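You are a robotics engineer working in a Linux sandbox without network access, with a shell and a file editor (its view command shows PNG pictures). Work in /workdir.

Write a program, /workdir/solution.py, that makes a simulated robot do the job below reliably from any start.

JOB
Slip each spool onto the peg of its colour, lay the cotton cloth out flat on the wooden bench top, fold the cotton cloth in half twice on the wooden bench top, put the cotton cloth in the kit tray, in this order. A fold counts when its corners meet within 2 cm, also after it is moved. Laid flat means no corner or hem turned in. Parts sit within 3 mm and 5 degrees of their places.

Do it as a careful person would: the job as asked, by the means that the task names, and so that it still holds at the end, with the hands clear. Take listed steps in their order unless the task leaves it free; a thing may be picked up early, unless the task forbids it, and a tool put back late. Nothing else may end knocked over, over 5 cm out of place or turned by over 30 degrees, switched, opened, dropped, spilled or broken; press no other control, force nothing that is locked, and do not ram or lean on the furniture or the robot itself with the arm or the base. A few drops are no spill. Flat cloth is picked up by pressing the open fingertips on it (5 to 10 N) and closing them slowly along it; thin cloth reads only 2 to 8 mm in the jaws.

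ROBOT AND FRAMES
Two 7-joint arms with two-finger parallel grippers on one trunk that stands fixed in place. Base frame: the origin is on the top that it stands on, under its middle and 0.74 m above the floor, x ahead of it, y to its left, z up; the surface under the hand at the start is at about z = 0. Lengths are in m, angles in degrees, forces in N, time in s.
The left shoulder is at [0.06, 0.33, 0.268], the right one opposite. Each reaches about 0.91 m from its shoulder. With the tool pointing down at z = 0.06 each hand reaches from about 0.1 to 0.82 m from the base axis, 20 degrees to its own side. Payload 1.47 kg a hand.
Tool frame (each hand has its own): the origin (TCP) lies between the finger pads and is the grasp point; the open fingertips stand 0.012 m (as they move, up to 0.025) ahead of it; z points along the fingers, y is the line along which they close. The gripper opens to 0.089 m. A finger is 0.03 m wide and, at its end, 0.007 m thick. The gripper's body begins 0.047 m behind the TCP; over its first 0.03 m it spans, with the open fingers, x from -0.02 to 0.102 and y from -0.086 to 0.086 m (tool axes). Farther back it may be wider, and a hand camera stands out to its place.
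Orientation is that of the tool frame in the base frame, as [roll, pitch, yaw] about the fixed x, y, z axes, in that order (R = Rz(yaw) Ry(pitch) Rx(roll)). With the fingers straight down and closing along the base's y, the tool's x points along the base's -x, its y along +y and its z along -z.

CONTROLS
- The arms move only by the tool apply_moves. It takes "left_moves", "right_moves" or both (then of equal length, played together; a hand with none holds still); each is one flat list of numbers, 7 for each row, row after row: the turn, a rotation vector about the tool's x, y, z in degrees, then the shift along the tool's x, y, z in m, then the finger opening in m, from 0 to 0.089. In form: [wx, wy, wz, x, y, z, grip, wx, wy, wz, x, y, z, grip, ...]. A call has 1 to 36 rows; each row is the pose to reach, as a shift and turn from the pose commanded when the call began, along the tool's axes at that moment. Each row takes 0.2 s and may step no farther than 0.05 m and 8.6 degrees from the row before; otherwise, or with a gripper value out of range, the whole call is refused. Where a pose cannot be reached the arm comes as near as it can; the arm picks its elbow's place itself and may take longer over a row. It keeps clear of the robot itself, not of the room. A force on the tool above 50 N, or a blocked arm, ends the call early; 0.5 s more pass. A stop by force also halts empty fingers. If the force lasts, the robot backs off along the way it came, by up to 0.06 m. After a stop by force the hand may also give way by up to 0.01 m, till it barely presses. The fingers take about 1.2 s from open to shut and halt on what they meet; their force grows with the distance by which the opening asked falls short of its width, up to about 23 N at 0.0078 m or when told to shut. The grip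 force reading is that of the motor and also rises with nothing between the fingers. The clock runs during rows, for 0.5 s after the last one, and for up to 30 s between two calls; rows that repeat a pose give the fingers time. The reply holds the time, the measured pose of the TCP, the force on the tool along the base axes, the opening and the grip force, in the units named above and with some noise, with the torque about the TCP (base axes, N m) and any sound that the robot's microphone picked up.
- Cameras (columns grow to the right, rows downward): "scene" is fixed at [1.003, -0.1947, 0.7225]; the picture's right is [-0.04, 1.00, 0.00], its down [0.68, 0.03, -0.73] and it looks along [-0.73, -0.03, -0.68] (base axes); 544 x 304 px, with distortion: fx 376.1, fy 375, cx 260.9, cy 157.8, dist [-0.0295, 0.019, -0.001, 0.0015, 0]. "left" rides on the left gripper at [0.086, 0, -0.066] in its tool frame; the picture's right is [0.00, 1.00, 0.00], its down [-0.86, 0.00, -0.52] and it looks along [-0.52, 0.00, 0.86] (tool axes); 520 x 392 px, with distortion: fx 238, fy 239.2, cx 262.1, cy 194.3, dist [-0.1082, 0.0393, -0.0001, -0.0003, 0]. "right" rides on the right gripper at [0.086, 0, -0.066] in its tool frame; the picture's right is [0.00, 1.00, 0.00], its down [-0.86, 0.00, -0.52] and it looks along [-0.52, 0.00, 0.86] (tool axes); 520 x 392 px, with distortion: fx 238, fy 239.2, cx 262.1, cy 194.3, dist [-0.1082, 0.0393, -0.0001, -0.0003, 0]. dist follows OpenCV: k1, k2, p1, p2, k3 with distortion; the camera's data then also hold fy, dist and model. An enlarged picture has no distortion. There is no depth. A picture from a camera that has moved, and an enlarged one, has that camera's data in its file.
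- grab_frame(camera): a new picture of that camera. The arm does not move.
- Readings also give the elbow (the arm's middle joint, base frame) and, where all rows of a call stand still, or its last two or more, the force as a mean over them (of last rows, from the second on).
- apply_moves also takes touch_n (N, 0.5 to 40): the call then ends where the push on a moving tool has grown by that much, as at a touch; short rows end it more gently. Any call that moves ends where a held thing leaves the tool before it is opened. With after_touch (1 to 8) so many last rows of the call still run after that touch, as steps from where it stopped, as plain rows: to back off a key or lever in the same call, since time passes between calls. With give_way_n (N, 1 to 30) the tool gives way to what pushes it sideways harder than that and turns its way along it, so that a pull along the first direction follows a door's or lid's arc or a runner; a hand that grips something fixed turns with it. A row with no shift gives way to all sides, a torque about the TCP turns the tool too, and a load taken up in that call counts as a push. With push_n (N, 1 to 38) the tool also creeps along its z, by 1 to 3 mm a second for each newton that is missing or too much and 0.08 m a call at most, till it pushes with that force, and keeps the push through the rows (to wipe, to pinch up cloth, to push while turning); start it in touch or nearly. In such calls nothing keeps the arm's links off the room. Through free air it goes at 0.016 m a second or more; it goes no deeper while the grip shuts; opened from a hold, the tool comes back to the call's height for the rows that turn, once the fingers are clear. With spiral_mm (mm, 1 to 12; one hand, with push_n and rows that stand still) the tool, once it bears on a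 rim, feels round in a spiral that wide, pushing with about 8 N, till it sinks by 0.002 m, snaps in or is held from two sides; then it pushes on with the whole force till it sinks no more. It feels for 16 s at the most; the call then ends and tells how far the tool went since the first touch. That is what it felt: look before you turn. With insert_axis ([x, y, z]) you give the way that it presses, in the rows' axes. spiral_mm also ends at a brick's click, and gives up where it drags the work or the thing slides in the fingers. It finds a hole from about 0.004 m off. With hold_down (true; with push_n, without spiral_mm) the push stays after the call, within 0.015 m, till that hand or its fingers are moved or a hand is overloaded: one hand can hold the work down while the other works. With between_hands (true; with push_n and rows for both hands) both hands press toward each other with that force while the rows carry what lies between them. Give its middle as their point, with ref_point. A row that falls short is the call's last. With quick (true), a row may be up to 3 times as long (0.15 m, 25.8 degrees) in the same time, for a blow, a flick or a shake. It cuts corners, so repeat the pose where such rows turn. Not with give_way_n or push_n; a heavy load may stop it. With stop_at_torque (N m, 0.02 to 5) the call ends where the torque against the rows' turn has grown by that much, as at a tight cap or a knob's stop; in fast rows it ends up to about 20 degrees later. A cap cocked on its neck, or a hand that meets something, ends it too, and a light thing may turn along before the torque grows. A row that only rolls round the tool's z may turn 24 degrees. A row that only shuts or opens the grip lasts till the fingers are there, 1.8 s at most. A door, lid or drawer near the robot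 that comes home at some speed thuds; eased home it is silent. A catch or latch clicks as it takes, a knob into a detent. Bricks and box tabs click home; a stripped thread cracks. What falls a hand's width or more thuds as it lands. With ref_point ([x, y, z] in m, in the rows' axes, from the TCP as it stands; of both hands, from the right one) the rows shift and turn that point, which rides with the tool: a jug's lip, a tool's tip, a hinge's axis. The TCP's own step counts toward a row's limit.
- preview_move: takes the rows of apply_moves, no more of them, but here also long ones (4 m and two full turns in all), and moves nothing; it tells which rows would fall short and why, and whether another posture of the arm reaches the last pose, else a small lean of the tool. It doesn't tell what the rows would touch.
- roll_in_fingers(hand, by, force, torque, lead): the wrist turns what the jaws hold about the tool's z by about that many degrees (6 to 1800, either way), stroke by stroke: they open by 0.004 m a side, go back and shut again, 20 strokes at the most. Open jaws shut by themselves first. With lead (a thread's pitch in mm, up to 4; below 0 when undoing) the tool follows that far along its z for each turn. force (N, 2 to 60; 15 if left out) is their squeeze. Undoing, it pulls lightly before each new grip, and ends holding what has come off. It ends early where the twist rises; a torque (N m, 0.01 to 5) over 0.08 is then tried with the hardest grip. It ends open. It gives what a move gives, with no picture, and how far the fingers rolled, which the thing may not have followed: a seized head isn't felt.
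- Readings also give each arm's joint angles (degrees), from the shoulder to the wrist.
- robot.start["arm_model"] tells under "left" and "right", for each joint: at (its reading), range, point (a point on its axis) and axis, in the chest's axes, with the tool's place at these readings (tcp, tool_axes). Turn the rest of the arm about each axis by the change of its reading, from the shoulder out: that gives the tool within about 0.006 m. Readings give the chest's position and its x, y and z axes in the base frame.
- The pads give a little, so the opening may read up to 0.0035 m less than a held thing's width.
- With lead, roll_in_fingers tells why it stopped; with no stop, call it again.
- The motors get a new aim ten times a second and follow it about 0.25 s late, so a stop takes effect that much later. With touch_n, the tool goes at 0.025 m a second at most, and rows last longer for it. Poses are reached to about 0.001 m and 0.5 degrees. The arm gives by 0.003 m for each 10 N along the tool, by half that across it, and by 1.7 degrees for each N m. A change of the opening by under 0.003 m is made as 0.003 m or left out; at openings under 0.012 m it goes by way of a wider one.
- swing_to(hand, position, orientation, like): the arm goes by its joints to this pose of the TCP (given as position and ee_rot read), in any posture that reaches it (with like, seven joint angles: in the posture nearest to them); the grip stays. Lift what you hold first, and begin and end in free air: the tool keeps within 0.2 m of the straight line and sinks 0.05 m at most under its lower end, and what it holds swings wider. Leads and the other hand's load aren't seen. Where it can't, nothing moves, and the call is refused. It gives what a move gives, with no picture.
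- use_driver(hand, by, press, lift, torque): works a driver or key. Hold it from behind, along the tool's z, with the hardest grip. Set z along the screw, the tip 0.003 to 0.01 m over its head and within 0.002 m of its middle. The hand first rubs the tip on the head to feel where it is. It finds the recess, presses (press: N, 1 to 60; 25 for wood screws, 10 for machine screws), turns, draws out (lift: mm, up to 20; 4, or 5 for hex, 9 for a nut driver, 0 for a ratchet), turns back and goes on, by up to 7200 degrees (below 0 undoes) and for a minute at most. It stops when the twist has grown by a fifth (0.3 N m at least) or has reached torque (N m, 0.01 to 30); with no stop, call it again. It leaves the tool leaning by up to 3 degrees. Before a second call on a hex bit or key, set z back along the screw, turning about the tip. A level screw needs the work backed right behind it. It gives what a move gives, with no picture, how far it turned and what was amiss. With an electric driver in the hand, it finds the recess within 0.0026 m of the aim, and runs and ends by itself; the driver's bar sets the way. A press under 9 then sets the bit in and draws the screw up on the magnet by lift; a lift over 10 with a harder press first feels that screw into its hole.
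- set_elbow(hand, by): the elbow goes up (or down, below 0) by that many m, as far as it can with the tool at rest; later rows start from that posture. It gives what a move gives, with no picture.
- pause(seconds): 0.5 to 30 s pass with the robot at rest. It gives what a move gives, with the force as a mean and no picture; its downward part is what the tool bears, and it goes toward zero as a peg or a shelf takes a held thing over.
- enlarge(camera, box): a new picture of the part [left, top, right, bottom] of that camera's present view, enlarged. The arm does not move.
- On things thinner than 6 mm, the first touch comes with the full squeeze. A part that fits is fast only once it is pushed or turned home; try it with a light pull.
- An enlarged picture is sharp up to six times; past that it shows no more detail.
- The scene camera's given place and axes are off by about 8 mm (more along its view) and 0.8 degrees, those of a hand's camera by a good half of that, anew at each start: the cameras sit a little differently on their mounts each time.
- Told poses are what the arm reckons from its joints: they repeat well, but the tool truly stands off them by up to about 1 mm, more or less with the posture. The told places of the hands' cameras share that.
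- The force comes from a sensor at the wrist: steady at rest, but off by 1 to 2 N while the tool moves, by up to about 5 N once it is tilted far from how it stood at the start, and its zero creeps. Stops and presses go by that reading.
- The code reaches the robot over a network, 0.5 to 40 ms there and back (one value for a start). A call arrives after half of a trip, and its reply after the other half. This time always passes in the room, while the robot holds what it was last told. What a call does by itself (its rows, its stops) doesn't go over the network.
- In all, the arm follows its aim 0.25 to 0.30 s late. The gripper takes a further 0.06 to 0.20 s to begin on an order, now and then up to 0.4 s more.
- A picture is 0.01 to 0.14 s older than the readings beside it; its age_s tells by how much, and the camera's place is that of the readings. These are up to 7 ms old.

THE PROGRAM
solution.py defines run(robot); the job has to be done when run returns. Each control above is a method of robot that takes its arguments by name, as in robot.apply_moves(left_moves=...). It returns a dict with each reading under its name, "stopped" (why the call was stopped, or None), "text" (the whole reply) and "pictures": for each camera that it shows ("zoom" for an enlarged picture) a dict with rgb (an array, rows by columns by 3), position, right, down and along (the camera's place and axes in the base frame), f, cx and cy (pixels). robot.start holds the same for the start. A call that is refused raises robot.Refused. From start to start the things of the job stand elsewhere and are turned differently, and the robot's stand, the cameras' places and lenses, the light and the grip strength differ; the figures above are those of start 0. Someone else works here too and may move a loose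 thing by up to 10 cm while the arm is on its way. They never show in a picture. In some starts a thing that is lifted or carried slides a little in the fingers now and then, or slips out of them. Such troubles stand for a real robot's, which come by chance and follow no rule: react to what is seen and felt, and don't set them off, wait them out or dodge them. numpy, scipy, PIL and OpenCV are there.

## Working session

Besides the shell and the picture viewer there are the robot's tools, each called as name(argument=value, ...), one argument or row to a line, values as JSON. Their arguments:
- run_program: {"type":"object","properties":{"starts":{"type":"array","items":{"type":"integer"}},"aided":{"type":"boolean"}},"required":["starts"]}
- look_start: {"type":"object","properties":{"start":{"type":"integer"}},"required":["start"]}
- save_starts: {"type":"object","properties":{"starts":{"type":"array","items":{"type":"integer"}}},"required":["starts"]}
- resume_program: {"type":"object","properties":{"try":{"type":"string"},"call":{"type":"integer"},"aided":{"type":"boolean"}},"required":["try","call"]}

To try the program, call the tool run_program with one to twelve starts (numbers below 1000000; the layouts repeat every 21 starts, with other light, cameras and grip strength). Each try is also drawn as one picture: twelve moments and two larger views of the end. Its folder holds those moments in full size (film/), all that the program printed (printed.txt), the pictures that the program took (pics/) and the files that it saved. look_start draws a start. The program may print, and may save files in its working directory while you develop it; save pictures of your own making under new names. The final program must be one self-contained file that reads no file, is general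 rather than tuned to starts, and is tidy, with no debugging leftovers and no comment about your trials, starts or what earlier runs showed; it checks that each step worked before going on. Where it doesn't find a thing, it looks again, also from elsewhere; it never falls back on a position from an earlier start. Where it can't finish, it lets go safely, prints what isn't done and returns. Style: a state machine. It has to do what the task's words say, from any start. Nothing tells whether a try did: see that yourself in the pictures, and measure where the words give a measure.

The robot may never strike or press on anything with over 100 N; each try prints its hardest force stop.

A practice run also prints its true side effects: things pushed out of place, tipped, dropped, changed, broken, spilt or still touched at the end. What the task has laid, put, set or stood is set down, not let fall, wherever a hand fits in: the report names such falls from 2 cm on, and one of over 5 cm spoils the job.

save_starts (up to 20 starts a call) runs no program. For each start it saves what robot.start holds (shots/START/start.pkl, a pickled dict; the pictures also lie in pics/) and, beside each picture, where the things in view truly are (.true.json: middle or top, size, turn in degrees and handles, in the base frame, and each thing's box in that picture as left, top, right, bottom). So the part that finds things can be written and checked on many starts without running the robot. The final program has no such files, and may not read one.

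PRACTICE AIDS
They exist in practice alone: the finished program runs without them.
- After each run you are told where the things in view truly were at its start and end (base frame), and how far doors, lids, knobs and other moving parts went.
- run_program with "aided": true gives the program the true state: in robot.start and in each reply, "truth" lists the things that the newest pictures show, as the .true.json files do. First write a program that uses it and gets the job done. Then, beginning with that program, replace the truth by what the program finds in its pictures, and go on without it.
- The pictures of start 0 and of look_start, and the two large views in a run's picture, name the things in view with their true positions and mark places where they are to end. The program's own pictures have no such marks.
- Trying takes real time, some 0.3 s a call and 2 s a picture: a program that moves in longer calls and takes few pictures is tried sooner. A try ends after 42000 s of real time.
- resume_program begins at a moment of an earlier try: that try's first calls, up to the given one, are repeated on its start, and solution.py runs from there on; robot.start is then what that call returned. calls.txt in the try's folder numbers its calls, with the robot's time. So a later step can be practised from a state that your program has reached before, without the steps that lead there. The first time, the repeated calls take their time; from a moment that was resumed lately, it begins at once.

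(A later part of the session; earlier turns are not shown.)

```bash
cd /workdir; cat dev/hooks.py dev/lib12.py dev/e16.py
```

```text
# ---- development hooks (not part of the final program)
import os, pickle, time
START = int(os.getcwd().split('start')[-1].split('_')[0])
_LOG = open('log.txt', 'w')
def log(*a): print(*a, file=_LOG, flush=True)
print_ = print
class Dev: t = 0; texts = 0; n = 0; truth = None; t0 = time.time(); tag = ''
def tcloth():
    for t in Dev.truth or []:
        if 'cloth' in t['name']: return t
def tcorners(): return np.array(tcloth()['own_corners'])
def show(tag=''):
    c = tcloth()
    log('TRUE', tag, 'call', Dev.n, c and ' '.join(','.join(str(int(round(x*1000))) for x in p) for p in c['own_corners']), c and c['lies_open'], c and c['top_z'])
_call = Rig.call
def _logged(self, control, **kw):
    if Dev.n == 0: Dev.truth = self.robot.start.get('truth')
    r = _call(self, control, **kw)
    Dev.n += 1
    if r.get('truth'): Dev.truth = r['truth']
    if r.get('pictures'):
        for name, pic in r['pictures'].items():
            pickle.dump(dict(pic=pic, cam=kw.get('camera'), truth=Dev.truth, r={k: v for k, v in self.now.items() if k not in ('pictures', 'truth', 'text', 'arm_model')}), open(f"k{Dev.n:03d}_{Dev.tag}_{name[0]}{kw.get('camera')}.pkl", 'wb'))
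    elif 'left_position' in r:
        opt = ' '.join(f'{k}={v}' for k, v in kw.items() if k not in ('left_moves', 'right_moves', 'like', 'position', 'orientation', 'hand'))
        if control=='apply_moves' and r['time_s']-Dev.t>3+0.2*len(kw.get('left_moves') or kw.get('right_moves'))/7 and Dev.texts<0 and 'touch_n' not in kw: Dev.texts+=1; log('TEXT',r.get('text','')[:1500])
        Dev.t=r['time_s']
        for h in HANDS:
            if h + '_moves' in kw or kw.get('hand') == h:
                log(f"  [{Dev.n}] t={r['time_s']} {h[0]} p={self.position(h).round(4).tolist()} o={[round(x) for x in self.pose(h)[3:6]]} F={r[h+'_force']} w={self.width(h)} gf={self.squeeze(h)} j={[round(x) for x in self.joints(h)]} {opt} {'STOP '+r['stopped'][11:90] if r['stopped'] else ''}")
    return r
Rig.call = _logged
def expect(g, corners):
    if type(g.robot).__name__ == 'Fake':
        tcloth()['own_corners'] = tcloth()['corners'] = corners; tcloth()['lies_open'] = 0.9
def frame(g,cam,tag): Dev.tag=tag; return g.call('grab_frame',camera=cam)['pictures'][cam]
def zoom(g,cam,box,tag): Dev.tag=tag; return g.call('enlarge',camera=cam,box=box)['pictures']['zoom']
_inv, _gap, _move = Arm.inverse, Rig.gap, Rig.move
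def _inv2(self, q, position, rot, steps=12):
    r = _inv(self, q, position, rot, steps)
    if r is None: Dev.why = ('IK', self.hand, np.round(position, 3).tolist(), np.round(rot[:, 2], 2).tolist(), np.round(q).tolist())
    return r
def _gap2(self, balls):
    v = _gap(self, balls)
    if v < 0:
        R = Arm.RADII; D = np.linalg.norm(balls['left'][:, None] - balls['right'], axis=2) - R[:, None] - R
        Dev.why = ('gap', round(v, 3), 'arms', round(D.min(), 3), [int(i) for i in np.unravel_index(D.argmin(), D.shape)], 'wall', [round((b[:, 0] - R).min() - Rig.REAR_LIMIT, 3) for b in balls.values()], [b[-1].round(2).tolist() for b in balls.values()])
    return v
def _move2(self, ways, **o):
    try: return _move(self, ways, **o)
    except Trouble as e:
        if 'safe' in str(e): log('WHY', Dev.why)
        raise
Arm.inverse, Rig.gap, Rig.move = _inv2, _gap2, _move2
def pick_yaw(g,h,q,closing,q2=None,turn=0):
    def cost(y):
        a=wrap(y-g.arm[h].azimuth(q)-180)
        return abs(a) if q2 is None else max(abs(a),abs(a+turn-wrap(g.arm[h].azimuth(q2)-g.arm[h].azimuth(q))))
    return min((closing+90,closing-90),key=cost)
def pinch(g, spots, op, force=7, least=0.0014, lean=(0,0), z=0.031, lift=True):
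    g.go({h:[dict(p=[*q,0.10],yaw=y,grip=op,lean=(0,0),ease=True),dict(z=z+0.014,lean=lean),dict(z=z)] for h,(q,y) in spots.items()})
    g.move({h:[dict(rows=4+int(force/6)),dict(grip=0.0)] for h in spots},push_n=force)
    if max(g.width(h) for h in spots)>0.02: log('RECLOSE'); g.move({h:[dict(rows=2,grip=g.width(h)),dict(grip=0.0)] for h in spots},push_n=force)
    w0=[g.width(h) for h in spots]; f0=[g.squeeze(h) for h in spots]
    g.move({h:dict(by=[0,0,0.012+force*0.0003],grip=0.0,rows=2) for h in spots})
    log('PINCH',''.join(h[0] for h in spots),round(op,3),force,'w0',w0,f0,'w',[g.width(h) for h in spots],[g.squeeze(h) for h in spots])
    return [h for h in spots if g.width(h)<least]
def unpinch(g,hs,op):
    g.move({h:[dict(z=0.029)] for h in hs})
    g.move({h:[dict(rows=3),dict(grip=op+0.004,rows=3)] for h in hs},push_n=3)
    g.move({h:[dict(z=0.08,ease=True)] for h in hs})
def stretch(g):
    g.move({'left':dict(by=[0,0.09,0],ease=True)},touch_n=1.2)
    w=g.position('left')[1]-g.position('right')[1]; log('span',w); show('taut')
    return w-0.003
def lay(g, yc, x0, x1, yaws, span, mode, top=0.355):
    s=np.sign(x1-x0); xm=0.40+0.12*(s<0)
    g.go({h:[dict(z=0.10,ease=True),dict(p=[xm,yc+SIDE[h]*span/2,top+0.02],yaw=yaws[h],lean=(0,0),ease=True)] for h in HANDS})
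    w=stretch(g)
    P=lambda h,x,z:[x,yc+SIDE[h]*w/2,z]
    ln=(22*s,0) if mode in (2,3) else (0,0); zf=0.028 if mode in (2,3) else 0.029; dx=-s*0.009*(mode in (2,3))
    end=lambda h:([dict(p=P(h,x1+dx+s*0.012,0.085),lean=ln,step=0.035,ease=True),dict(p=P(h,x1+dx+s*0.012,0.065),lean=ln,step=0.02,ease=True),dict(p=P(h,x1+dx-s*0.022,zf),lean=ln,step=0.016,ease=True)] if mode in (1,3) else
                  [dict(p=P(h,x1+dx-s*0.005,0.075),lean=ln,step=0.035,ease=True),dict(p=P(h,x1+dx-s*0.005,zf),lean=ln,step=0.02,ease=True)])
    g.go({h:[dict(p=P(h,x0,top+0.01),lean=(0,0),step=0.025,ease=True),dict(rows=6),dict(p=P(h,x0+s*0.02,top-0.02),lean=(0,0),step=0.02,ease=True),dict(p=P(h,x0+s*0.07,top-0.05),lean=(0,0),step=0.025,ease=True)]+end(h) for h in HANDS})
    show('down')
    g.move({h:[dict(grip=0.02 if mode in (2,3) else 0.04,by=[s*0.008,0,0.002],rows=2),dict(by=[0,0,0.04]),dict(z=0.10,lean=(0,0),ease=True),dict(p=P(h,0.42,0.2),lean=(0,0),ease=True)] for h in HANDS})
def view(g,tag,yc):
    g.go({'left':dict(p=[0.40,yc+0.36,0.28],lean=(0,0),yaw=180,ease=True),'right':dict(p=[0.385,yc,0.40],yaw=180,lean=(16,0),ease=True,grip=0.06)})
    zoom(g,'right',[110,10,410,236],tag); show(tag)
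    g.go({'right':dict(p=[0.43,yc-0.17,0.25],lean=(0,0),ease=True),'left':dict(p=[0.43,yc+0.2,0.25],ease=True)})
    for h in HANDS: g.level(h)
def ends(s):
    c=tcorners(); order=np.argsort(-s*c[:,0]); lead=order[:2][np.argsort(-c[order[:2],1])]; rest=order[2:][np.argsort(-c[order[2:],1])]
    return c[lead][:,:2],c[rest][:,:2]
def smooth(g,s,force):
    lead,rest=ends(s); e=unit(rest[0]-rest[1]); n=perp(e); n*=s*np.sign(n[0])
    start={h:lead[i]-n*0.013-e*SIDE[h]*0.016 for i,h in enumerate(HANDS)}
    goal={h:rest[i]+n*(0.35-0.013+0.012)-e*SIDE[h]*(0.016-0.008) for i,h in enumerate(HANDS)}
    log('smooth',{h:(goal[h]-start[h]).round(3).tolist() for h in HANDS})
    lean={h:g.arm[h].ease(np.array([*goal[h],0.03,180,0,0,0]),21)[4:6] for h in HANDS}
    g.go({h:[dict(tip=[*start[h],0.05],yaw=180,grip=0.006,lean=lean[h],ease=True),dict(tip=[*start[h],0.007],lean=lean[h],step=0.03)] for h in HANDS})
    g.move({h:[dict(rows=4),dict(by=[*(goal[h]-start[h]),0],step=0.008,rows=3)] for h in HANDS},push_n=force)
    g.move({h:[dict(by=[0,0,0.02]),dict(z=0.10,ease=True),dict(p=[0.42,g.position(h)[1],0.2],lean=(0,0),ease=True)] for h in HANDS})
def spot(op,c,hem,side,extra=0):
    return c[:2]+hem*(0.014+extra)+side*(op/2+0.005+extra),bearing(side)

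def spread(tag):
    c=tcorners(); d=max(dist(a,b) for a in c for b in c); log('SPREAD',tag,round(d*1000)); show(tag); return d
def pinch1(g,h,q,closing,op,force,tilt=(0,0),shift=None,ztip=0.014):
    y=pick_yaw(g,h,q,closing)
    g.go({h:[dict(p=[*q,0.10],yaw=y,grip=op,lean=(0,0),ease=True),dict(tip=[*q,ztip+0.015],lean=tilt),dict(tip=[*q,ztip],lean=tilt)]})
    if shift is None: g.move({h:[dict(rows=5+int(force/6)),dict(grip=0.0)]},push_n=force)
    else:
        n=int(op/0.012)
        g.move({h:[dict(rows=5+int(force/6)),dict(grip=0.0,by=[*shift,0],rows=n),dict(rows=2)]},push_n=force)
    for _ in range(2):
        if g.width(h)>0.018: log('RECLOSE',g.width(h)); g.move({h:[dict(rows=2,grip=g.width(h)),dict(grip=0.0)]},push_n=force)
    w0,f0=g.width(h),g.squeeze(h)
    g.move({h:dict(by=[0,0,0.012+force*0.0003],grip=0.0,rows=2)})
    log('PINCH1',op,force,'w0',w0,f0,'w',g.width(h),g.squeeze(h))
    return y
def draglay(g,h,end,t,L,long,lean,zf=0.031):
    P=lambda s,hh:[*(end-t*s),zf+hh]
    if long: path=[(L+0.17,L+0.025),(L-0.03,L-0.035),(L*0.45,L*0.55),(0.025,0.03),(0,0)]
    else: path=[(L+0.045,L+0.025),(L-0.03,L-0.01),(L*0.5,L*0.72),(0.03,L*0.3),(0,0)]
    lns=[0,0,0.4*lean,lean,lean]
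    g.go({h:[dict(z=zf+L+0.03,step=0.03,lean=(0,0),ease=True),dict(p=P(*path[0]),step=0.03,lean=(0,0),ease=True),dict(rows=4)]}); show('hanging')
    g.go({h:[dict(p=P(*p),lean=t*l,step=0.022,ease=True) for p,l in list(zip(path,lns))[1:]]})
def duo(mid,phi,span,z,lean=(0,0),splay=4,flip={'left':0,'right':0},key='p',**kw):
    d=towards(phi)
    return {h:dict({key:[*(mid+SIDE[h]*d*span/2),z]},yaw=phi+180*(h=='left')+flip[h],lean=np.array(lean)-SIDE[h]*splay*d,**kw) for h in HANDS}
def chain(*steps): return {h:[s[h] for s in steps] for h in HANDS}
def pinch2(g,mid,phi,span,op,force,tilt=(0,0),shift=None,ztip=0.014,splay=4,**k):
    g.go({h:dict(w,p=[mid[0],mid[1]+SIDE[h]*0.17,0.2]) for h,w in duo(mid,phi,span,0.2,grip=op,ease=True,**k).items()})
    for h in HANDS: g.level(h)
    g.go(chain(duo(mid,phi,span+0.03,0.12,grip=op,splay=splay+3,**k),duo(mid,phi,span,ztip+0.015,tilt,key='tip',splay=splay,**k),duo(mid,phi,span,ztip,tilt,key='tip',splay=splay,**k)))
    if shift is None: g.move({h:[dict(rows=5+int(force/6)),dict(grip=0.0)] for h in HANDS},push_n=force)
    else: g.move({h:[dict(rows=5+int(force/6)),dict(grip=0.0,by=[*shift,0],rows=int(op/0.012)),dict(rows=2)] for h in HANDS},push_n=force)
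    for _ in range(2):
        if max(g.width(h) for h in HANDS)>0.018: log('RECLOSE'); g.move({h:[dict(rows=2,grip=g.width(h)*(g.width(h)>0.018)),dict(grip=0.0)] for h in HANDS},push_n=force)
    g.move({h:dict(by=[0,0,0.012+force*0.0003],grip=0.0,rows=2) for h in HANDS})
    for h in HANDS: log('PINCH1',op,force,'w',g.width(h),g.squeeze(h))
def lay2(g,m0,ph0,end,ph,t,span,hang,lean,zf=0.028,slope=0.26,**kw):
    z0=hang+0.0245; run_in=hang-0.01+0.027/slope; start=end-t*run_in; top=z0+0.015; n=1+int(abs(ph-ph0)/15)
    g.go(chain(duo(m0,ph0,span,top+0.015,step=0.025,ease=True,**kw),*[duo(m0+(start-m0)*(k/n)**2,ph0+(ph-ph0)*k/n,span,top+0.015,step=0.025,ease=True,**kw) for k in range(1,n+1)],duo(start,ph,span,top,ease=True,rows=5,**kw))); show('hanging')
    path=[(hang-0.01,z0-0.012,0),(0.55*hang,0.0245+0.65*hang,0.3),(0.015,zf+0.02,1),(0,zf,1)]
    g.go(chain(*[duo(end-t*s,ph,span,hh,t*lean*k,step=0.022,ease=k<0.3,**kw) for s,hh,k in path]))
def view2(g,tag,c):
    for h in ('left','right'):
        away=dict(by=[0,SIDE[h]*0.10,0.06],lean=(0,0),ease=True)
        if g.can({h:away}): g.go({h:away})
    for h in HANDS: g.level(h)
    g.go({'left':dict(p=[0.40,c[1]+0.40,0.28],lean=(0,0),yaw=180,ease=True),'right':dict(p=[0.385,c[1],0.36],yaw=180,lean=(16,0),ease=True,grip=0.06)})
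    zoom(g,'right',[110,10,410,236],tag); show(tag)
    g.go({'right':dict(p=[0.43,c[1]-0.17,0.25],lean=(0,0),ease=True)})
    for h in HANDS: g.level(h)

_g3=Rig.gap
Rig.gap=lambda s,b:_g3(s,b)+0.005
def spools(g,V):
    h='left'; u=towards(-10); v=perp(u); c=np.array([0.463,0.331])
    for k,(q,a) in enumerate(zip(([0.507,0.232],[0.514,0.332],[0.38,0.264],[0.422,0.358]),(.09,.03,-.03,-.09))):
        err=np.array([0,-0.0005]); peg=c+0.1275*v+a*u+err
        g.go({h:[dict(p=[*q,0.11],yaw=180,grip=0.056,lean=(0,0)),dict(z=0.052,step=0.03),dict(grip=0.0)]})
        w=g.width(h)
        g.go({h:[dict(z=0.115),dict(p=[*peg,0.115]),dict(z=0.101),dict(rows=2)]})
        st=g.move({h:dict(z=0.05,step=0.004)},touch_n=3); z1=g.position(h)[2]; txt=''
        if z1>0.07:
            g.move({h:dict(z=0.051,step=0.004)},touch_n=9); txt='z2 %s'%g.position(h)[2]
        if g.position(h)[2]>0.07:
            g.move({h:dict(rows=4)},push_n=8,spiral_mm=5); txt+=' '+g.now['text'][-330:].replace('\n',' ')
            if 0.058<g.position(h)[2]<0.092: g.move({h:dict(z=0.05,step=0.004)},touch_n=4)
        log('SPOOL',k,'err',round(np.linalg.norm(err)*1000,1),'w',w,'z1',z1,'end',(g.position(h)-[*(peg-err),0]).round(4).tolist(),g.force(h).tolist(),txt)
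        g.move({h:[dict(grip=0.045),dict(z=0.11)]})
        if k==2 and 0: return
    log('SPOOLS',[(t['centre'],t['tilt']) for t in Dev.truth or [] if 'spool' in t['name']])
def shut(g,h,force=None,shift=None,op=0.05):
    o=dict(push_n=force) if force else {}
    if shift is None: g.move({h:[dict(rows=6 if force else 1),dict(grip=0.0)]},**o)
    else: g.move({h:[dict(rows=6),dict(grip=0.0,by=[*shift,0],rows=int(op/0.012)),dict(rows=2)]},**o)
    for _ in range(2):
        if g.width(h)>0.018: log('RECLOSE',g.width(h)); g.move({h:[dict(rows=2,grip=g.width(h)),dict(grip=0.0)]},**o)
def run(robot):
    g = Rig(robot); g.right_edge=-0.52
    for h in HANDS:
        P=np.array([0.40,0.3*SIDE[h],0.30,180,0,0,OPEN]); g.swing(h,P,g.posture(h,P))
    V=(START//21)%12; mode=2; sf=4; op=0.05; f2=10; ins=0.014; slope=0.26; f2=9; rel=0; yc=-0.07
    try: spools(g,V)
    except Trouble as e: log('TROUBLE spools',e)
    try:
        g.go({'left':dict(z=0.2)}); g.go({'left':dict(p=[0.40,0.3,0.3],yaw=180,lean=(0,0),grip=0.06)})
        yaws={}
        for h,k,hem,side in (('right',2,62,148),('left',3,12,-78)):
            if h=='left': g.go({h:dict(p=[0.35,0.0,0.22],lean=(0,0),yaw=120)})
            turn=wrap(180-side)
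            for att in range(3):
                q,cl=spot(op+0.005*att,tcorners()[k],towards(hem),towards(side),0.004*att)
                y=pick_yaw(g,h,q,cl,np.array([0.4,yc+SIDE[h]*0.15]),turn)+180*(h=='right'); yaws[h]=y+turn
                if not pinch(g,{h:(q,y)},op+0.005*att): break
                unpinch(g,[h],op)
            else: raise Trouble('no grip')
            if h=='right': g.go({h:dict(by=[0.01,-0.005,0.01])})
        lay(g,yc,0.225,0.555,yaws,0.27,mode); s=1
        expect(g,[[0.25,0.1,0],[0.25,-0.245,0],[0.58,-0.245,0],[0.58,0.1,0]])
        for h in HANDS: g.level(h)
        smooth(g,1,sf); show('laid1s')
        for s2 in (-1,1):
            if tcloth()['lies_open']>0.94: break
            s=s2
            for att in range(2):
                lead,rest=ends(s); e=unit(lead[0]-lead[1]); n=perp(e); n*=-s*np.sign(n[0]); spots={}; yaws={}
                for i,h in enumerate(HANDS):
                    q,cl=spot(op+0.005*att,lead[i],-e*SIDE[h],n,0.004*att); y=bearing(e); spots[h]=(q,y); yaws[h]=90
                if not pinch(g,spots,op+0.005*att): break
                unpinch(g,HANDS,op)
            else: raise Trouble('no grip')
            if s<0: lay(g,yc,0.615,0.28,yaws,0.29,mode)
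            else: lay(g,yc,0.225,0.555,yaws,0.29,mode)
            for h in HANDS: g.level(h)
            smooth(g,s,sf); show('laid2s')
        show('flat'); op=0.045
        for h in HANDS: g.level(h)
        for att in range(2):
            lead,rest=ends(s); e=unit(rest[0]-rest[1]); n=perp(e); n*=s*np.sign(n[0]); spots={}; yaws={}
            for i,h in enumerate(HANDS):
                q=rest[i]+n*0.175-e*SIDE[h]*0.015; spots[h]=(q,bearing(e)+180); yaws[h]=90
            if not pinch(g,spots,op+0.005*att): break
            unpinch(g,HANDS,op)
        else: raise Trouble('no grip')
        w=dist(spots['left'][0],spots['right'][0])-0.003; m0=(spots['left'][0]+spots['right'][0])/2; ph0=bearing(spots['left'][0]-spots['right'][0])
        t=towards(0); centre=np.array([0.45,-0.07])
        lay2(g,m0,ph0,centre+t*0.0875,90,t,w,0.155,-20,flip={'left':0,'right':180},splay=0,slope=0.3)
        g.move({h:[dict(grip=0.02),dict(by=[*(t*0.035),0.008],rows=3),dict(z=0.12,lean=(0,0),ease=True)] for h in HANDS})
        d=towards(90); expect(g,[[*(centre-t*0.0875+d*0.175*k),0] for k in (1,-1,-1,1)])
        show('fold1'); c=tcorners(); log('SPREAD fold1',round(1000*max(sorted(dist(a,b) for i,a in enumerate(c) for b in c[:i])[:2])))
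        sp=(7,16)[V%2]; seq=V//2%2; f2=(6,12,22)[V//4]; op2=0.066; ins=0.022; log('VAR',sp,('sim','seq')[seq],f2)
        c=tcorners()[:,:2]; order=np.argsort(-c@d); e=unit(c[order[:2]].mean(0)-c[order[2:]].mean(0)); n=-perp(e); hem=c.mean(0)-e*0.003; ph=bearing(n); fl={'left':0,'right':0}
        g.go({h:dict(p=[0.46,-0.08+SIDE[h]*0.17,0.2],lean=(0,0),grip=op2,ease=True) for h in HANDS})
        for h in HANDS: g.level(h)
        P=np.array([0.42,-0.20,0.22,ph-8,0,0,op2]); g.swing('right',P,g.posture('right',P))
        qc=hem+n*(0.175-ins); qh=hem+n*ins; m0=(qc+qh)/2; w=dist(qc,qh); c0=tcorners()
        g.go(chain(duo(m0,ph,w+0.03,0.10,splay=sp+3,flip=fl),duo(m0,ph,w,0.024,key='tip',splay=sp,flip=fl)))
        for hs in (['left'],['right']) if seq else (HANDS,):
            g.go({h:x for h,x in duo(m0,ph,w,0.007,key='tip',splay=sp,flip=fl).items() if h in hs}); F=8 if hs==['left'] else f2
            g.move({h:[dict(rows=6),dict(grip=0.0)] for h in hs},push_n=F)
            for _ in range(2):
                if max(g.width(h) for h in hs)>0.018: log('RECLOSE'); g.move({h:[dict(rows=2,grip=g.width(h)*(g.width(h)>0.018)),dict(grip=0.0)] for h in hs},push_n=F)
            g.move({h:dict(by=[0,0,0.003+F*0.0003],grip=0.0,rows=2) for h in hs})
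            dd=(tcorners()-c0)[:,:2]; log('SKIM',(dd@e*1000).round().tolist(),(dd@n*1000).round().tolist(),tcloth()['top_z'])
        for h in HANDS: log('PINCH1',0,0,'w',g.width(h),g.squeeze(h))
        t=towards(90); centre=np.array([0.42,-0.03])
        lay2(g,m0,ph,centre+t*(0.0875-op2/2+0.02),0,t,w-0.001,0.175-op2/2,-20,zf=0.031,splay=sp,slope=slope,flip=fl); spread('down2')
        expect(g,[[*(centre-towards(0)*0.0875-t*0.0875),0]]*4); h='left'
        g.move({h:[dict(grip=0.025),dict(by=[*(t*0.04),0.008],rows=4),dict(z=0.12,lean=-SIDE[h]*towards(0)*12)] for h in HANDS})
        g.go({'left':dict(by=[0,0.1,0.08],lean=(0,0),ease=True)}); g.go({'right':dict(p=[0.40,-0.2,0.25],lean=(0,0))})
        g.go({h:dict(p=[0.42,centre[1]+0.05,0.30],yaw=180,lean=(12,0),ease=True,grip=0.06)}); zoom(g,h,[110,10,410,236],'fold2'); spread('fold2')
        C=tcorners()[:,:2].mean(0); mid=np.array(tcloth()['centre'][:2]) if type(robot).__name__!='Fake' else centre
        dg=unit(mid-C); C=C+dg*0.243; n=towards(bearing(dg)-45); t=perp(n)
        op3=(0.055,0.07)[V%2]; f3=(7,14)[V//2%2]; in2=(0.017,0.026,0.035)[V%3]; zc=0.075; log('CARRY','%s_%s'%(op3,f3),in2,C.round(3).tolist())
        q=C-t*in2-n*(op3/2+0.013); y=pick_yaw(g,h,q,bearing(n))
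        g.go({h:[dict(p=[*q,0.10],yaw=y,grip=op3,lean=(0,0),ease=True),dict(tip=[*q,0.035],lean=(0,0))]}); frame(g,h,'pinch3'); g.go({h:dict(tip=[*q,0.014])})
        shut(g,h,f3); g.move({h:dict(by=[0,0,0.015],grip=0.0,rows=2)}); log('PINCH1',0,0,'w',g.width(h),g.squeeze(h)); spread('lifted')
        here=g.position(h)[:2]; goal=np.array([0.458,0.30])+towards(52)*0.095; turn=lambda a:y+a-bearing(dg)
        g.go({h:[dict(p=[*(here+dg*0.01),zc],step=0.02),dict(p=[*(here+towards(75)*0.05),zc],yaw=turn(65),step=0.025),dict(p=[0.43,0.20,zc],yaw=turn(85),step=0.025),dict(p=[*(goal-towards(50)*0.11),zc],yaw=turn(55),step=0.025)]}); spread('mid')
        g.go({h:[dict(p=[*(goal-towards(40)*0.04),0.065],yaw=turn(38),step=0.02),dict(tip=[*goal,0.012],step=0.015)]}); spread('down3')
        g.move({h:[dict(grip=0.03,rows=2),dict(by=[0,0,0.03],rows=2),dict(z=0.14,lean=(0,0))]})
        g.go({h:dict(p=[0.42,0.29,0.36],yaw=180,lean=(10,0),ease=True,grip=0.06)}); zoom(g,h,[110,10,410,236],'fold3'); spread('carried')
    except Trouble as e:
        import traceback; log('TROUBLE',e,traceback.format_exc().split('\n')[1])
    log('real',time.time()-Dev.t0)
```

```bash
cd /workdir; ls runs | grep ^022; for s in 20 41 62 83; do d=$(ls -d runs/022_start$s 2>/dev/null); [ -z "$d" ] && continue; echo == $s; grep -n -A16 "^VAR" $d/log.txt | cut -c1-230; done
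```

```text
022_start104
022_start125
022_start146
022_start167
022_start188
022_start20
022_start209
022_start230
022_start251
022_start41
022_start62
022_start83
== 20
73:VAR 7 sim 6
74-  [44] t=127.7 l p=[0.4609, 0.0905, 0.1999] o=[-90, 0, 0] F=[0.4, 0.5, -0.4] w=0.0665 gf=0.0 j=[38, 1, -7, 120, 0, 58, 121]  
75-  [44] t=127.7 r p=[0.4608, -0.2493, 0.2012] o=[-90, 0, 0] F=[0.0, -0.1, -0.3] w=0.0656 gf=0.1 j=[15, -10, -3, 132, -1, 58, -78]  
76-  [45] t=130.7 r p=[0.42, -0.2003, 0.2202] o=[-8, 0, 0] F=[-0.1, 0.0, -0.3] w=0.0656 gf=0.1 j=[21, -16, -2, 135, 0, 61, -152]  
77-  [46] t=134.0 l p=[0.5257, -0.0804, 0.0452] o=[-180, -7, 0] F=[0.1, 0.4, -0.6] w=0.0665 gf=0.0 j=[34, 46, 7, 80, -1, 60, 40]  
78-  [46] t=134.0 r p=[0.3909, -0.0808, 0.0443] o=[0, 7, 0] F=[0.1, -0.1, 0.4] w=0.0656 gf=0.1 j=[26, 8, 11, 145, -16, 22, -129]  
79-  [47] t=135.6 l p=[0.5248, -0.0795, 0.028] o=[-179, -7, 0] F=[0.4, 0.2, -0.6] w=0.0665 gf=0.0 j=[35, 47, 7, 81, -1, 57, 41]  
80-  [47] t=135.6 r p=[0.3895, -0.08, 0.0275] o=[1, 7, 0] F=[-0.1, 0.2, 0.2] w=0.0656 gf=0.0 j=[26, 10, 10, 145, -17, 19, -128]  
81-  [48] t=139.3 l p=[0.5261, -0.082, 0.0292] o=[-179, -6, 0] F=[-1.3, 0.0, 7.8] w=0.0068 gf=17.4 j=[35, 47, 7, 82, -1, 57, 41] push_n=6 
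82-  [48] t=139.3 r p=[0.3917, -0.0798, 0.028] o=[0, 7, 0] F=[0.3, -0.5, 6.0] w=0.0136 gf=25.5 j=[27, 11, 10, 145, -18, 19, -127] push_n=6 
83-  [49] t=140.9 l p=[0.5244, -0.0799, 0.0292] o=[-179, -7, 0] F=[-1.5, 0.6, 1.6] w=0.0032 gf=27.9 j=[35, 47, 7, 82, -1, 57, 41]  
84-  [49] t=140.9 r p=[0.3907, -0.0801, 0.0295] o=[0, 7, 0] F=[1.3, 0.2, 0.1] w=0.0136 gf=24.9 j=[27, 10, 10, 145, -18, 20, -128]  
85-SKIM [-28.0, 27.0, 27.0, -21.0] [21.0, 7.0, 7.0, 22.0] 0.032
86-PINCH1 0 0 w 0.0032 27.9
87-PINCH1 0 0 w 0.0136 24.9
88-  [50] t=144.9 l p=[0.4857, -0.1915, 0.1799] o=[180, -6, -2] F=[0.3, 0.3, -0.7] w=0.0032 gf=27.6 j=[44, 50, 9, 52, -2, 82, 51]  
89-  [50] t=144.9 r p=[0.3552, -0.191, 0.1816] o=[0, 5, -1] F=[0.0, 0.0, -0.3] w=0.0136 gf=25.4 j=[23, -29, 4, 153, -2, 52, -152]  
== 41
73:VAR 16 sim 6
74-  [44] t=131.1 l p=[0.4613, 0.0888, 0.2001] o=[-90, 0, 0] F=[0.2, -0.3, -0.1] w=0.0664 gf=0.0 j=[33, 1, -2, 120, 0, 58, 121]  
75-  [44] t=131.1 r p=[0.4606, -0.2495, 0.1998] o=[-90, 0, 0] F=[0.2, 0.1, 0.3] w=0.0659 gf=0.1 j=[15, -10, -3, 132, -1, 58, -78]  
76-  [45] t=133.3 r p=[0.4197, -0.2, 0.2205] o=[-7, 0, 0] F=[0.1, 0.0, 0.0] w=0.0659 gf=0.0 j=[21, -16, -1, 135, 0, 61, -152]  
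77-  [46] t=137.5 l p=[0.5274, -0.0787, 0.0462] o=[-180, -16, 0] F=[0.1, 0.1, -0.3] w=0.0664 gf=0.1 j=[30, 53, 12, 67, 0, 73, 39]  
78-  [46] t=137.5 r p=[0.3883, -0.0796, 0.0454] o=[0, 16, 0] F=[0.3, 0.1, 0.3] w=0.0659 gf=0.0 j=[18, 6, 18, 148, -43, 16, -104]  
79-  [47] t=138.4 l p=[0.5299, -0.0781, 0.0296] o=[-180, -16, 0] F=[0.1, 0.0, -0.6] w=0.0664 gf=0.1 j=[30, 55, 12, 67, 0, 71, 38]  
80-  [47] t=138.4 r p=[0.3884, -0.0805, 0.0292] o=[0, 16, 0] F=[0.1, -0.3, -0.1] w=0.0659 gf=0.0 j=[19, 10, 16, 148, -51, 15, -98]  
81-  [48] t=142.9 l p=[0.5298, -0.079, 0.0281] o=[-179, -16, -1] F=[-0.7, 1.3, 6.5] w=0.0041 gf=28.3 j=[30, 55, 12, 68, 0, 70, 39] push_n=6 
82-  [48] t=142.9 r p=[0.3902, -0.0787, 0.0294] o=[0, 16, 0] F=[-0.3, -0.7, 7.3] w=0.014 gf=25.2 j=[19, 10, 16, 147, -51, 15, -97] push_n=6 
83-  [49] t=143.9 l p=[0.5285, -0.0788, 0.0287] o=[-179, -16, 0] F=[-0.1, 0.4, 1.0] w=0.0041 gf=27.9 j=[30, 54, 12, 68, 0, 70, 39]  
84-  [49] t=143.9 r p=[0.3889, -0.0796, 0.0316] o=[0, 16, 0] F=[0.2, -0.4, 0.2] w=0.014 gf=24.6 j=[19, 10, 16, 147, -50, 16, -98]  
85-SKIM [-26.0, 26.0, 26.0, -23.0] [19.0, 6.0, 6.0, 18.0] 0.028
86-PINCH1 0 0 w 0.0041 27.9
87-PINCH1 0 0 w 0.014 24.6
88-  [50] t=147.9 l p=[0.4844, -0.1914, 0.181] o=[180, -11, -6] F=[-0.2, 0.3, -0.3] w=0.0041 gf=27.5 j=[40, 50, 14, 52, 1, 82, 49]  
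89-  [50] t=147.9 r p=[0.3552, -0.1922, 0.1815] o=[0, 7, -5] F=[0.6, -0.2, 0.3] w=0.014 gf=24.6 j=[22, -29, 8, 153, -5, 52, -148]  
== 62
98:VAR 7 seq 6
99-  [54] t=169.8 l p=[0.4599, 0.0891, 0.2003] o=[-90, 0, 0] F=[0.2, -0.1, 0.8] w=0.0665 gf=0.0 j=[26, 1, 5, 120, 0, 59, 121]  
100-  [54] t=169.8 r p=[0.4597, -0.2498, 0.1998] o=[-90, 0, 0] F=[0.5, 0.2, -0.6] w=0.066 gf=0.0 j=[16, -10, -5, 132, -1, 58, -78]  
101-  [55] t=172.0 r p=[0.4198, -0.1995, 0.2201] o=[-8, 0, 0] F=[0.5, -0.1, -0.9] w=0.066 gf=0.0 j=[20, -16, 0, 135, 0, 61, -152]  
102-  [56] t=175.5 l p=[0.5251, -0.0688, 0.045] o=[-180, -7, 0] F=[0.2, -0.3, -0.2] w=0.0665 gf=0.2 j=[27, 45, 16, 83, -8, 59, 44]  
103-  [56] t=175.5 r p=[0.3876, -0.0699, 0.0446] o=[0, 7, 0] F=[0.1, 0.1, -0.8] w=0.066 gf=0.0 j=[26, 8, 12, 144, -15, 23, -128]  
104-  [57] t=176.4 l p=[0.5241, -0.0698, 0.0275] o=[-180, -7, 0] F=[0.0, 0.0, 0.4] w=0.0665 gf=0.0 j=[27, 46, 16, 84, -9, 56, 44]  
105-  [58] t=180.8 l p=[0.5254, -0.0705, 0.0283] o=[-180, -6, 0] F=[0.4, -0.4, 7.9] w=0.0036 gf=27.6 j=[27, 46, 16, 84, -9, 55, 44] push_n=8 
106-  [59] t=181.7 l p=[0.5237, -0.0693, 0.0285] o=[-180, -6, 0] F=[0.9, -0.5, 1.8] w=0.0036 gf=27.7 j=[27, 46, 16, 85, -9, 56, 44]  
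107-SKIM [-11.0, 14.0, 12.0, -4.0] [42.0, 26.0, 28.0, 39.0] 0.022
108-  [60] t=182.5 r p=[0.3881, -0.0695, 0.0277] o=[0, 7, 0] F=[0.5, 0.2, -1.1] w=0.066 gf=0.0 j=[27, 11, 11, 144, -18, 21, -125]  
109-  [61] t=187.1 r p=[0.3904, -0.0689, 0.0278] o=[0, 7, 0] F=[1.0, -1.0, 4.7] w=0.0032 gf=28.0 j=[27, 12, 11, 144, -19, 20, -125] push_n=6 
110-  [62] t=188.0 r p=[0.3891, -0.0698, 0.029] o=[0, 7, 0] F=[0.9, 0.3, -0.8] w=0.0032 gf=28.3 j=[26, 11, 12, 144, -18, 20, -126]  
111-SKIM [-27.0, 51.0, 41.0, -21.0] [24.0, 5.0, 2.0, 20.0] 0.034
112-PINCH1 0 0 w 0.0036 27.7
113-PINCH1 0 0 w 0.0032 28.3
114-  [63] t=192.2 l p=[0.4864, -0.1918, 0.181] o=[-180, -6, -2] F=[0.1, 0.0, 0.1] w=0.0036 gf=28.0 j=[41, 51, 17, 50, -8, 82, 54]  
== 83
70:VAR 16 seq 6
71-  [42] t=124.2 l p=[0.4614, 0.0915, 0.2005] o=[-90, 0, 0] F=[0.2, -0.3, -0.6] w=0.066 gf=0.0 j=[37, 1, -6, 120, 0, 59, 120]  
72-  [42] t=124.2 r p=[0.4603, -0.25, 0.2008] o=[-90, 0, 0] F=[-0.1, 0.0, -0.2] w=0.066 gf=0.1 j=[15, -10, -4, 132, -1, 58, -78]  
73-  [43] t=126.4 r p=[0.4201, -0.2002, 0.2203] o=[-7, 0, 0] F=[0.0, 0.0, -0.1] w=0.066 gf=0.1 j=[20, -16, 0, 135, 0, 61, -153]  
74-  [44] t=130.6 l p=[0.5277, -0.0793, 0.0454] o=[-180, -16, 0] F=[-0.1, -0.2, -0.1] w=0.066 gf=0.0 j=[32, 53, 9, 67, 2, 73, 38]  
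75-  [44] t=130.6 r p=[0.3872, -0.0799, 0.046] o=[0, 16, 0] F=[-0.1, 0.0, -0.1] w=0.066 gf=0.0 j=[18, 6, 19, 149, -42, 17, -104]  
76-  [45] t=131.3 l p=[0.5288, -0.0802, 0.0289] o=[-179, -16, 0] F=[-0.1, -0.1, 0.1] w=0.066 gf=0.0 j=[32, 55, 9, 67, 3, 71, 38]  
77-  [46] t=138.1 l p=[0.5287, -0.0817, 0.0284] o=[-180, -15, -1] F=[-1.1, -0.5, 9.8] w=0.006 gf=12.1 j=[32, 54, 9, 68, 3, 70, 38] push_n=8 
78-  [47] t=139.0 l p=[0.5277, -0.08, 0.0287] o=[-179, -16, 0] F=[0.6, -0.5, 3.0] w=0.006 gf=11.4 j=[32, 54, 9, 68, 3, 70, 38]  
79-SKIM [-10.0, 5.0, 5.0, -8.0] [34.0, 32.0, 34.0, 31.0] 0.021
80-  [48] t=139.8 r p=[0.3864, -0.0799, 0.0287] o=[0, 16, 0] F=[-0.1, 0.0, 0.0] w=0.066 gf=0.0 j=[19, 10, 16, 148, -52, 15, -96]  
81-  [49] t=143.5 r p=[0.3888, -0.0779, 0.0301] o=[0, 16, 1] F=[-0.5, 0.6, 7.7] w=0.0048 gf=17.2 j=[19, 10, 16, 147, -52, 14, -96] push_n=6 
82-  [50] t=144.4 r p=[0.3877, -0.0801, 0.0316] o=[0, 16, 0] F=[0.5, 0.0, 0.1] w=0.0044 gf=17.4 j=[18, 9, 16, 148, -50, 15, -98]  
83-SKIM [-38.0, 33.0, 25.0, -34.0] [1.0, 6.0, 9.0, 2.0] 0.023
84-PINCH1 0 0 w 0.006 11.4
85-PINCH1 0 0 w 0.0044 17.4
86-  [51] t=148.4 l p=[0.4848, -0.191, 0.1801] o=[-180, -10, -6] F=[-0.3, 0.1, 0.1] w=0.0044 gf=27.0 j=[41, 49, 11, 53, 3, 80, 49]  
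```

```bash
cd /workdir; for s in 20 41 104 125 146; do d=$(ls -d runs/022_start$s 2>/dev/null); echo == $s; grep -B2 -A28 "^VAR" $d/log.txt | grep -E "TRUE|SPREAD|SKIM|VAR|push_n|\[5[0-2]\]" | cut -c1-200; done; ls runs/022_start20 runs/022_start20/film
```

```text
== 20
TRUE fold1 call 43 369,103,1 373,-247,11 370,-260,5 370,93,1 0.5 0.011
SPREAD fold1 15
VAR 7 sim 6
  [48] t=139.3 l p=[0.5261, -0.082, 0.0292] o=[-179, -6, 0] F=[-1.3, 0.0, 7.8] w=0.0068 gf=17.4 j=[35, 47, 7, 82, -1, 57, 41] push_n=6 
  [48] t=139.3 r p=[0.3917, -0.0798, 0.028] o=[0, 7, 0] F=[0.3, -0.5, 6.0] w=0.0136 gf=25.5 j=[27, 11, 10, 145, -18, 19, -127] push_n=6 
SKIM [-28.0, 27.0, 27.0, -21.0] [21.0, 7.0, 7.0, 22.0] 0.032
  [50] t=144.9 l p=[0.4857, -0.1915, 0.1799] o=[180, -6, -2] F=[0.3, 0.3, -0.7] w=0.0032 gf=27.6 j=[44, 50, 9, 52, -2, 82, 51]  
  [50] t=144.9 r p=[0.3552, -0.191, 0.1816] o=[0, 5, -1] F=[0.0, 0.0, -0.3] w=0.0136 gf=25.4 j=[23, -29, 4, 153, -2, 52, -152]  
TRUE hanging call 50 343,-174,1 345,-228,23 393,-166,1 387,-165,2 0.09 0.181
  [51] t=148.5 l p=[0.484, 0.0448, 0.033] o=[-180, -7, -20] F=[0.0, -0.2, 0.1] w=0.0032 gf=27.7 j=[13, 26, 15, 121, 26, 34, 6]  
  [51] t=148.5 r p=[0.355, 0.0439, 0.0314] o=[0, 7, -20] F=[0.0, 0.1, -0.1] w=0.0136 gf=25.2 j=[40, 30, 20, 113, -31, 58, -100]  
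SPREAD down2 83
TRUE down2 call 51 341,-118,1 348,-109,9 418,-148,1 404,-146,1 0.25 0.035
  [52] t=151.0 l p=[0.4839, 0.0864, 0.119] o=[-180, -12, 0] F=[0.3, 0.4, -0.5] w=0.0252 gf=0.0 j=[20, 19, 8, 110, 4, 62, 26]  
  [52] t=151.0 r p=[0.355, 0.0845, 0.1192] o=[0, 12, 0] F=[-0.3, 0.4, 0.2] w=0.0245 gf=0.0 j=[33, 13, 25, 123, -24, 41, -104]  
SPREAD fold2 82
TRUE fold2 call 56 341,-119,1 348,-109,9 418,-148,1 404,-146,1 0.27 0.025
== 41
TRUE fold1 call 43 370,104,2 373,-246,11 372,-260,4 370,95,1 0.51 0.011
SPREAD fold1 16
VAR 16 sim 6
  [48] t=142.9 l p=[0.5298, -0.079, 0.0281] o=[-179, -16, -1] F=[-0.7, 1.3, 6.5] w=0.0041 gf=28.3 j=[30, 55, 12, 68, 0, 70, 39] push_n=6 
  [48] t=142.9 r p=[0.3902, -0.0787, 0.0294] o=[0, 16, 0] F=[-0.3, -0.7, 7.3] w=0.014 gf=25.2 j=[19, 10, 16, 147, -51, 15, -97] push_n=6 
SKIM [-26.0, 26.0, 26.0, -23.0] [19.0, 6.0, 6.0, 18.0] 0.028
  [50] t=147.9 l p=[0.4844, -0.1914, 0.181] o=[180, -11, -6] F=[-0.2, 0.3, -0.3] w=0.0041 gf=27.5 j=[40, 50, 14, 52, 1, 82, 49]  
  [50] t=147.9 r p=[0.3552, -0.1922, 0.1815] o=[0, 7, -5] F=[0.6, -0.2, 0.3] w=0.014 gf=24.6 j=[22, -29, 8, 153, -5, 52, -148]  
TRUE hanging call 50 345,-167,1 334,-233,23 417,-219,4 446,-130,1 0.12 0.175
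  [51] t=151.6 l p=[0.4849, 0.0444, 0.0315] o=[-180, -16, -20] F=[0.0, -0.1, -0.4] w=0.0041 gf=27.3 j=[10, 31, 17, 113, 22, 46, 8]  
  [51] t=151.6 r p=[0.3548, 0.0451, 0.0313] o=[0, 16, -20] F=[0.3, 0.0, 1.4] w=0.0135 gf=24.4 j=[32, 30, 31, 116, -47, 59, -86]  
SPREAD down2 118
TRUE down2 call 51 337,-107,1 347,-108,8 420,-133,34 450,-74,1 0.26 0.036
  [52] t=154.3 l p=[0.4855, 0.0855, 0.1201] o=[-180, -12, 0] F=[-0.5, 0.1, 0.1] w=0.0251 gf=0.1 j=[17, 19, 11, 110, 2, 62, 27]  
  [52] t=154.3 r p=[0.3555, 0.0856, 0.1199] o=[0, 12, 0] F=[-0.1, -0.2, 0.1] w=0.0248 gf=0.0 j=[19, 16, 41, 122, -31, 43, -100]  
SPREAD fold2 118
TRUE fold2 call 56 337,-107,1 353,-108,7 430,-134,32 450,-74,1 0.28 0.033
== 104
TRUE fold1 call 44 370,104,1 372,-246,12 368,-259,4 369,98,1 0.5 0.012
SPREAD fold1 16
VAR 7 sim 12
  [49] t=144.1 l p=[0.5268, -0.081, 0.0273] o=[-180, -6, -1] F=[-1.6, 1.1, 13.3] w=0.0028 gf=26.3 j=[35, 47, 7, 82, -1, 56, 40] push_n=12 
  [49] t=144.1 r p=[0.3938, -0.077, 0.0283] o=[0, 7, 0] F=[0.4, -1.1, 11.1] w=0.0136 gf=25.7 j=[27, 11, 10, 144, -18, 19, -127] push_n=12 
  [50] t=145.0 l p=[0.525, -0.0792, 0.0273] o=[-180, -7, 0] F=[0.2, -0.8, 4.4] w=0.0028 gf=28.1 j=[35, 47, 7, 82, -1, 57, 41]  
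  [50] t=145.0 r p=[0.3903, -0.0783, 0.0285] o=[0, 7, 0] F=[1.0, 0.2, 0.7] w=0.0136 gf=25.2 j=[27, 10, 10, 145, -17, 20, -127]  
SKIM [-29.0, 30.0, 30.0, -26.0] [11.0, -5.0, -7.0, 13.0] 0.027
  [51] t=149.0 l p=[0.4849, -0.1915, 0.1783] o=[-180, -6, -1] F=[-0.1, 0.3, 0.5] w=0.0028 gf=28.2 j=[45, 50, 9, 51, -2, 82, 51]  
  [51] t=149.0 r p=[0.3549, -0.1912, 0.1818] o=[0, 5, -1] F=[-0.1, 0.2, -0.1] w=0.0136 gf=24.6 j=[23, -29, 4, 153, -2, 52, -152]  
TRUE hanging call 51 351,-165,1 322,-219,21 394,-149,1 509,-119,1 0.13 0.177
  [52] t=152.6 l p=[0.4854, 0.0442, 0.0312] o=[-180, -7, -20] F=[-0.3, 0.4, 1.6] w=0.0032 gf=27.6 j=[13, 26, 16, 121, 26, 34, 5]  
  [52] t=152.6 r p=[0.3554, 0.0458, 0.0316] o=[0, 7, -20] F=[-0.1, 0.5, 0.0] w=0.0136 gf=25.4 j=[40, 30, 20, 113, -31, 57, -100]  
SPREAD down2 187
TRUE down2 call 52 350,-114,1 324,-104,8 398,-123,1 510,-83,1 0.31 0.031
SPREAD fold2 187
TRUE fold2 call 57 350,-114,1 324,-104,8 398,-123,1 510,-83,1 0.33 0.029
== 125
TRUE fold1 call 43 370,105,2 372,-245,12 368,-257,2 370,101,1 0.51 0.012
SPREAD fold1 16
VAR 16 sim 12
  [48] t=143.4 l p=[0.5278, -0.0815, 0.029] o=[-180, -16, -1] F=[-0.4, -1.8, 13.2] w=0.0064 gf=17.6 j=[32, 54, 10, 68, 2, 70, 38] push_n=12 
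  [48] t=143.4 r p=[0.3915, -0.0751, 0.0296] o=[0, 16, 0] F=[-0.7, -0.7, 15.2] w=0.0136 gf=24.4 j=[22, 10, 14, 146, -50, 15, -97] push_n=12 
SKIM [-27.0, 31.0, 31.0, -27.0] [11.0, -1.0, -1.0, 10.0] 0.028
  [50] t=148.3 l p=[0.4846, -0.1902, 0.1777] o=[-180, -10, -6] F=[0.2, 0.1, -0.4] w=0.0045 gf=28.1 j=[41, 49, 12, 53, 3, 80, 49]  
  [50] t=148.3 r p=[0.3546, -0.1923, 0.181] o=[0, 8, -5] F=[0.2, 0.1, 0.1] w=0.0136 gf=24.1 j=[23, -29, 6, 153, -7, 52, -147]  
TRUE hanging call 50 343,-157,1 331,-220,20 395,-182,1 402,-122,1 0.11 0.175
  [51] t=152.6 l p=[0.4849, 0.0439, 0.0315] o=[180, -16, -20] F=[0.2, -0.5, 1.0] w=0.0048 gf=28.0 j=[12, 31, 15, 113, 24, 47, 7]  
  [51] t=152.6 r p=[0.3548, 0.0448, 0.0316] o=[0, 16, -20] F=[0.2, 0.0, 0.7] w=0.0136 gf=24.4 j=[34, 30, 29, 116, -45, 58, -87]  
SPREAD down2 109
TRUE down2 call 51 334,-92,1 343,-107,8 432,-140,5 393,-132,1 0.25 0.038
  [52] t=155.3 l p=[0.4853, 0.0846, 0.1192] o=[-180, -12, 0] F=[0.0, 0.1, 0.0] w=0.0248 gf=0.0 j=[20, 19, 9, 110, 3, 62, 26]  
  [52] t=155.3 r p=[0.3548, 0.0856, 0.1195] o=[0, 12, 0] F=[0.0, 0.2, 0.5] w=0.0243 gf=0.0 j=[21, 15, 38, 123, -30, 43, -101]  
SPREAD fold2 104
TRUE fold2 call 56 335,-92,1 343,-93,6 433,-127,5 394,-131,1 0.26 0.034
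== 146
TRUE fold1 call 43 370,102,1 373,-248,11 371,-261,4 369,94,1 0.5 0.011
SPREAD fold1 15
VAR 7 seq 12
  [48] t=151.9 l p=[0.5268, -0.0822, 0.0273] o=[-180, -7, -1] F=[0.5, -0.2, 7.9] w=0.0032 gf=4.3 j=[38, 47, 3, 81, 3, 57, 38] push_n=8 
SKIM [-7.0, 1.0, -2.0, -5.0] [40.0, 34.0, 35.0, 37.0] 0.021
  [50] t=153.7 r p=[0.3903, -0.0801, 0.0286] o=[1, 7, 0] F=[0.0, 0.1, -0.3] w=0.0655 gf=0.1 j=[26, 10, 10, 145, -18, 20, -127]  
  [51] t=158.1 r p=[0.3943, -0.0795, 0.0278] o=[0, 7, 0] F=[0.2, -2.1, 11.4] w=0.012 gf=26.7 j=[26, 11, 10, 144, -19, 20, -127] push_n=12 
  [52] t=159.1 r p=[0.3908, -0.0807, 0.0284] o=[0, 7, 0] F=[0.4, 0.2, 1.1] w=0.0115 gf=25.8 j=[26, 10, 11, 145, -18, 20, -127]  
SKIM [-29.0, 25.0, 23.0, -23.0] [18.0, 17.0, 15.0, 22.0] 0.023
TRUE hanging call 53 346,-147,3 327,-206,22 422,-184,1 425,-81,1 0.16 0.174
SPREAD down2 159
TRUE down2 call 54 342,-95,1 319,-90,20 447,-183,1 426,-57,1 0.29 0.033
SPREAD fold2 166
runs/022_start20:
calls.txt
film
film.png
k056_fold2_zleft.pkl
k058_pinch3_lleft.pkl
k066_fold3_zleft.pkl
log.txt
pics
printed.txt
solution.py

runs/022_start20/film:
00_0s.png
01_13s.png
02_27s.png
03_47s.png
04_61s.png
05_74s.png
06_90s.png
07_101s.png
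08_118s.png
09_145s.png
10_164s.png
11_177s.png
```

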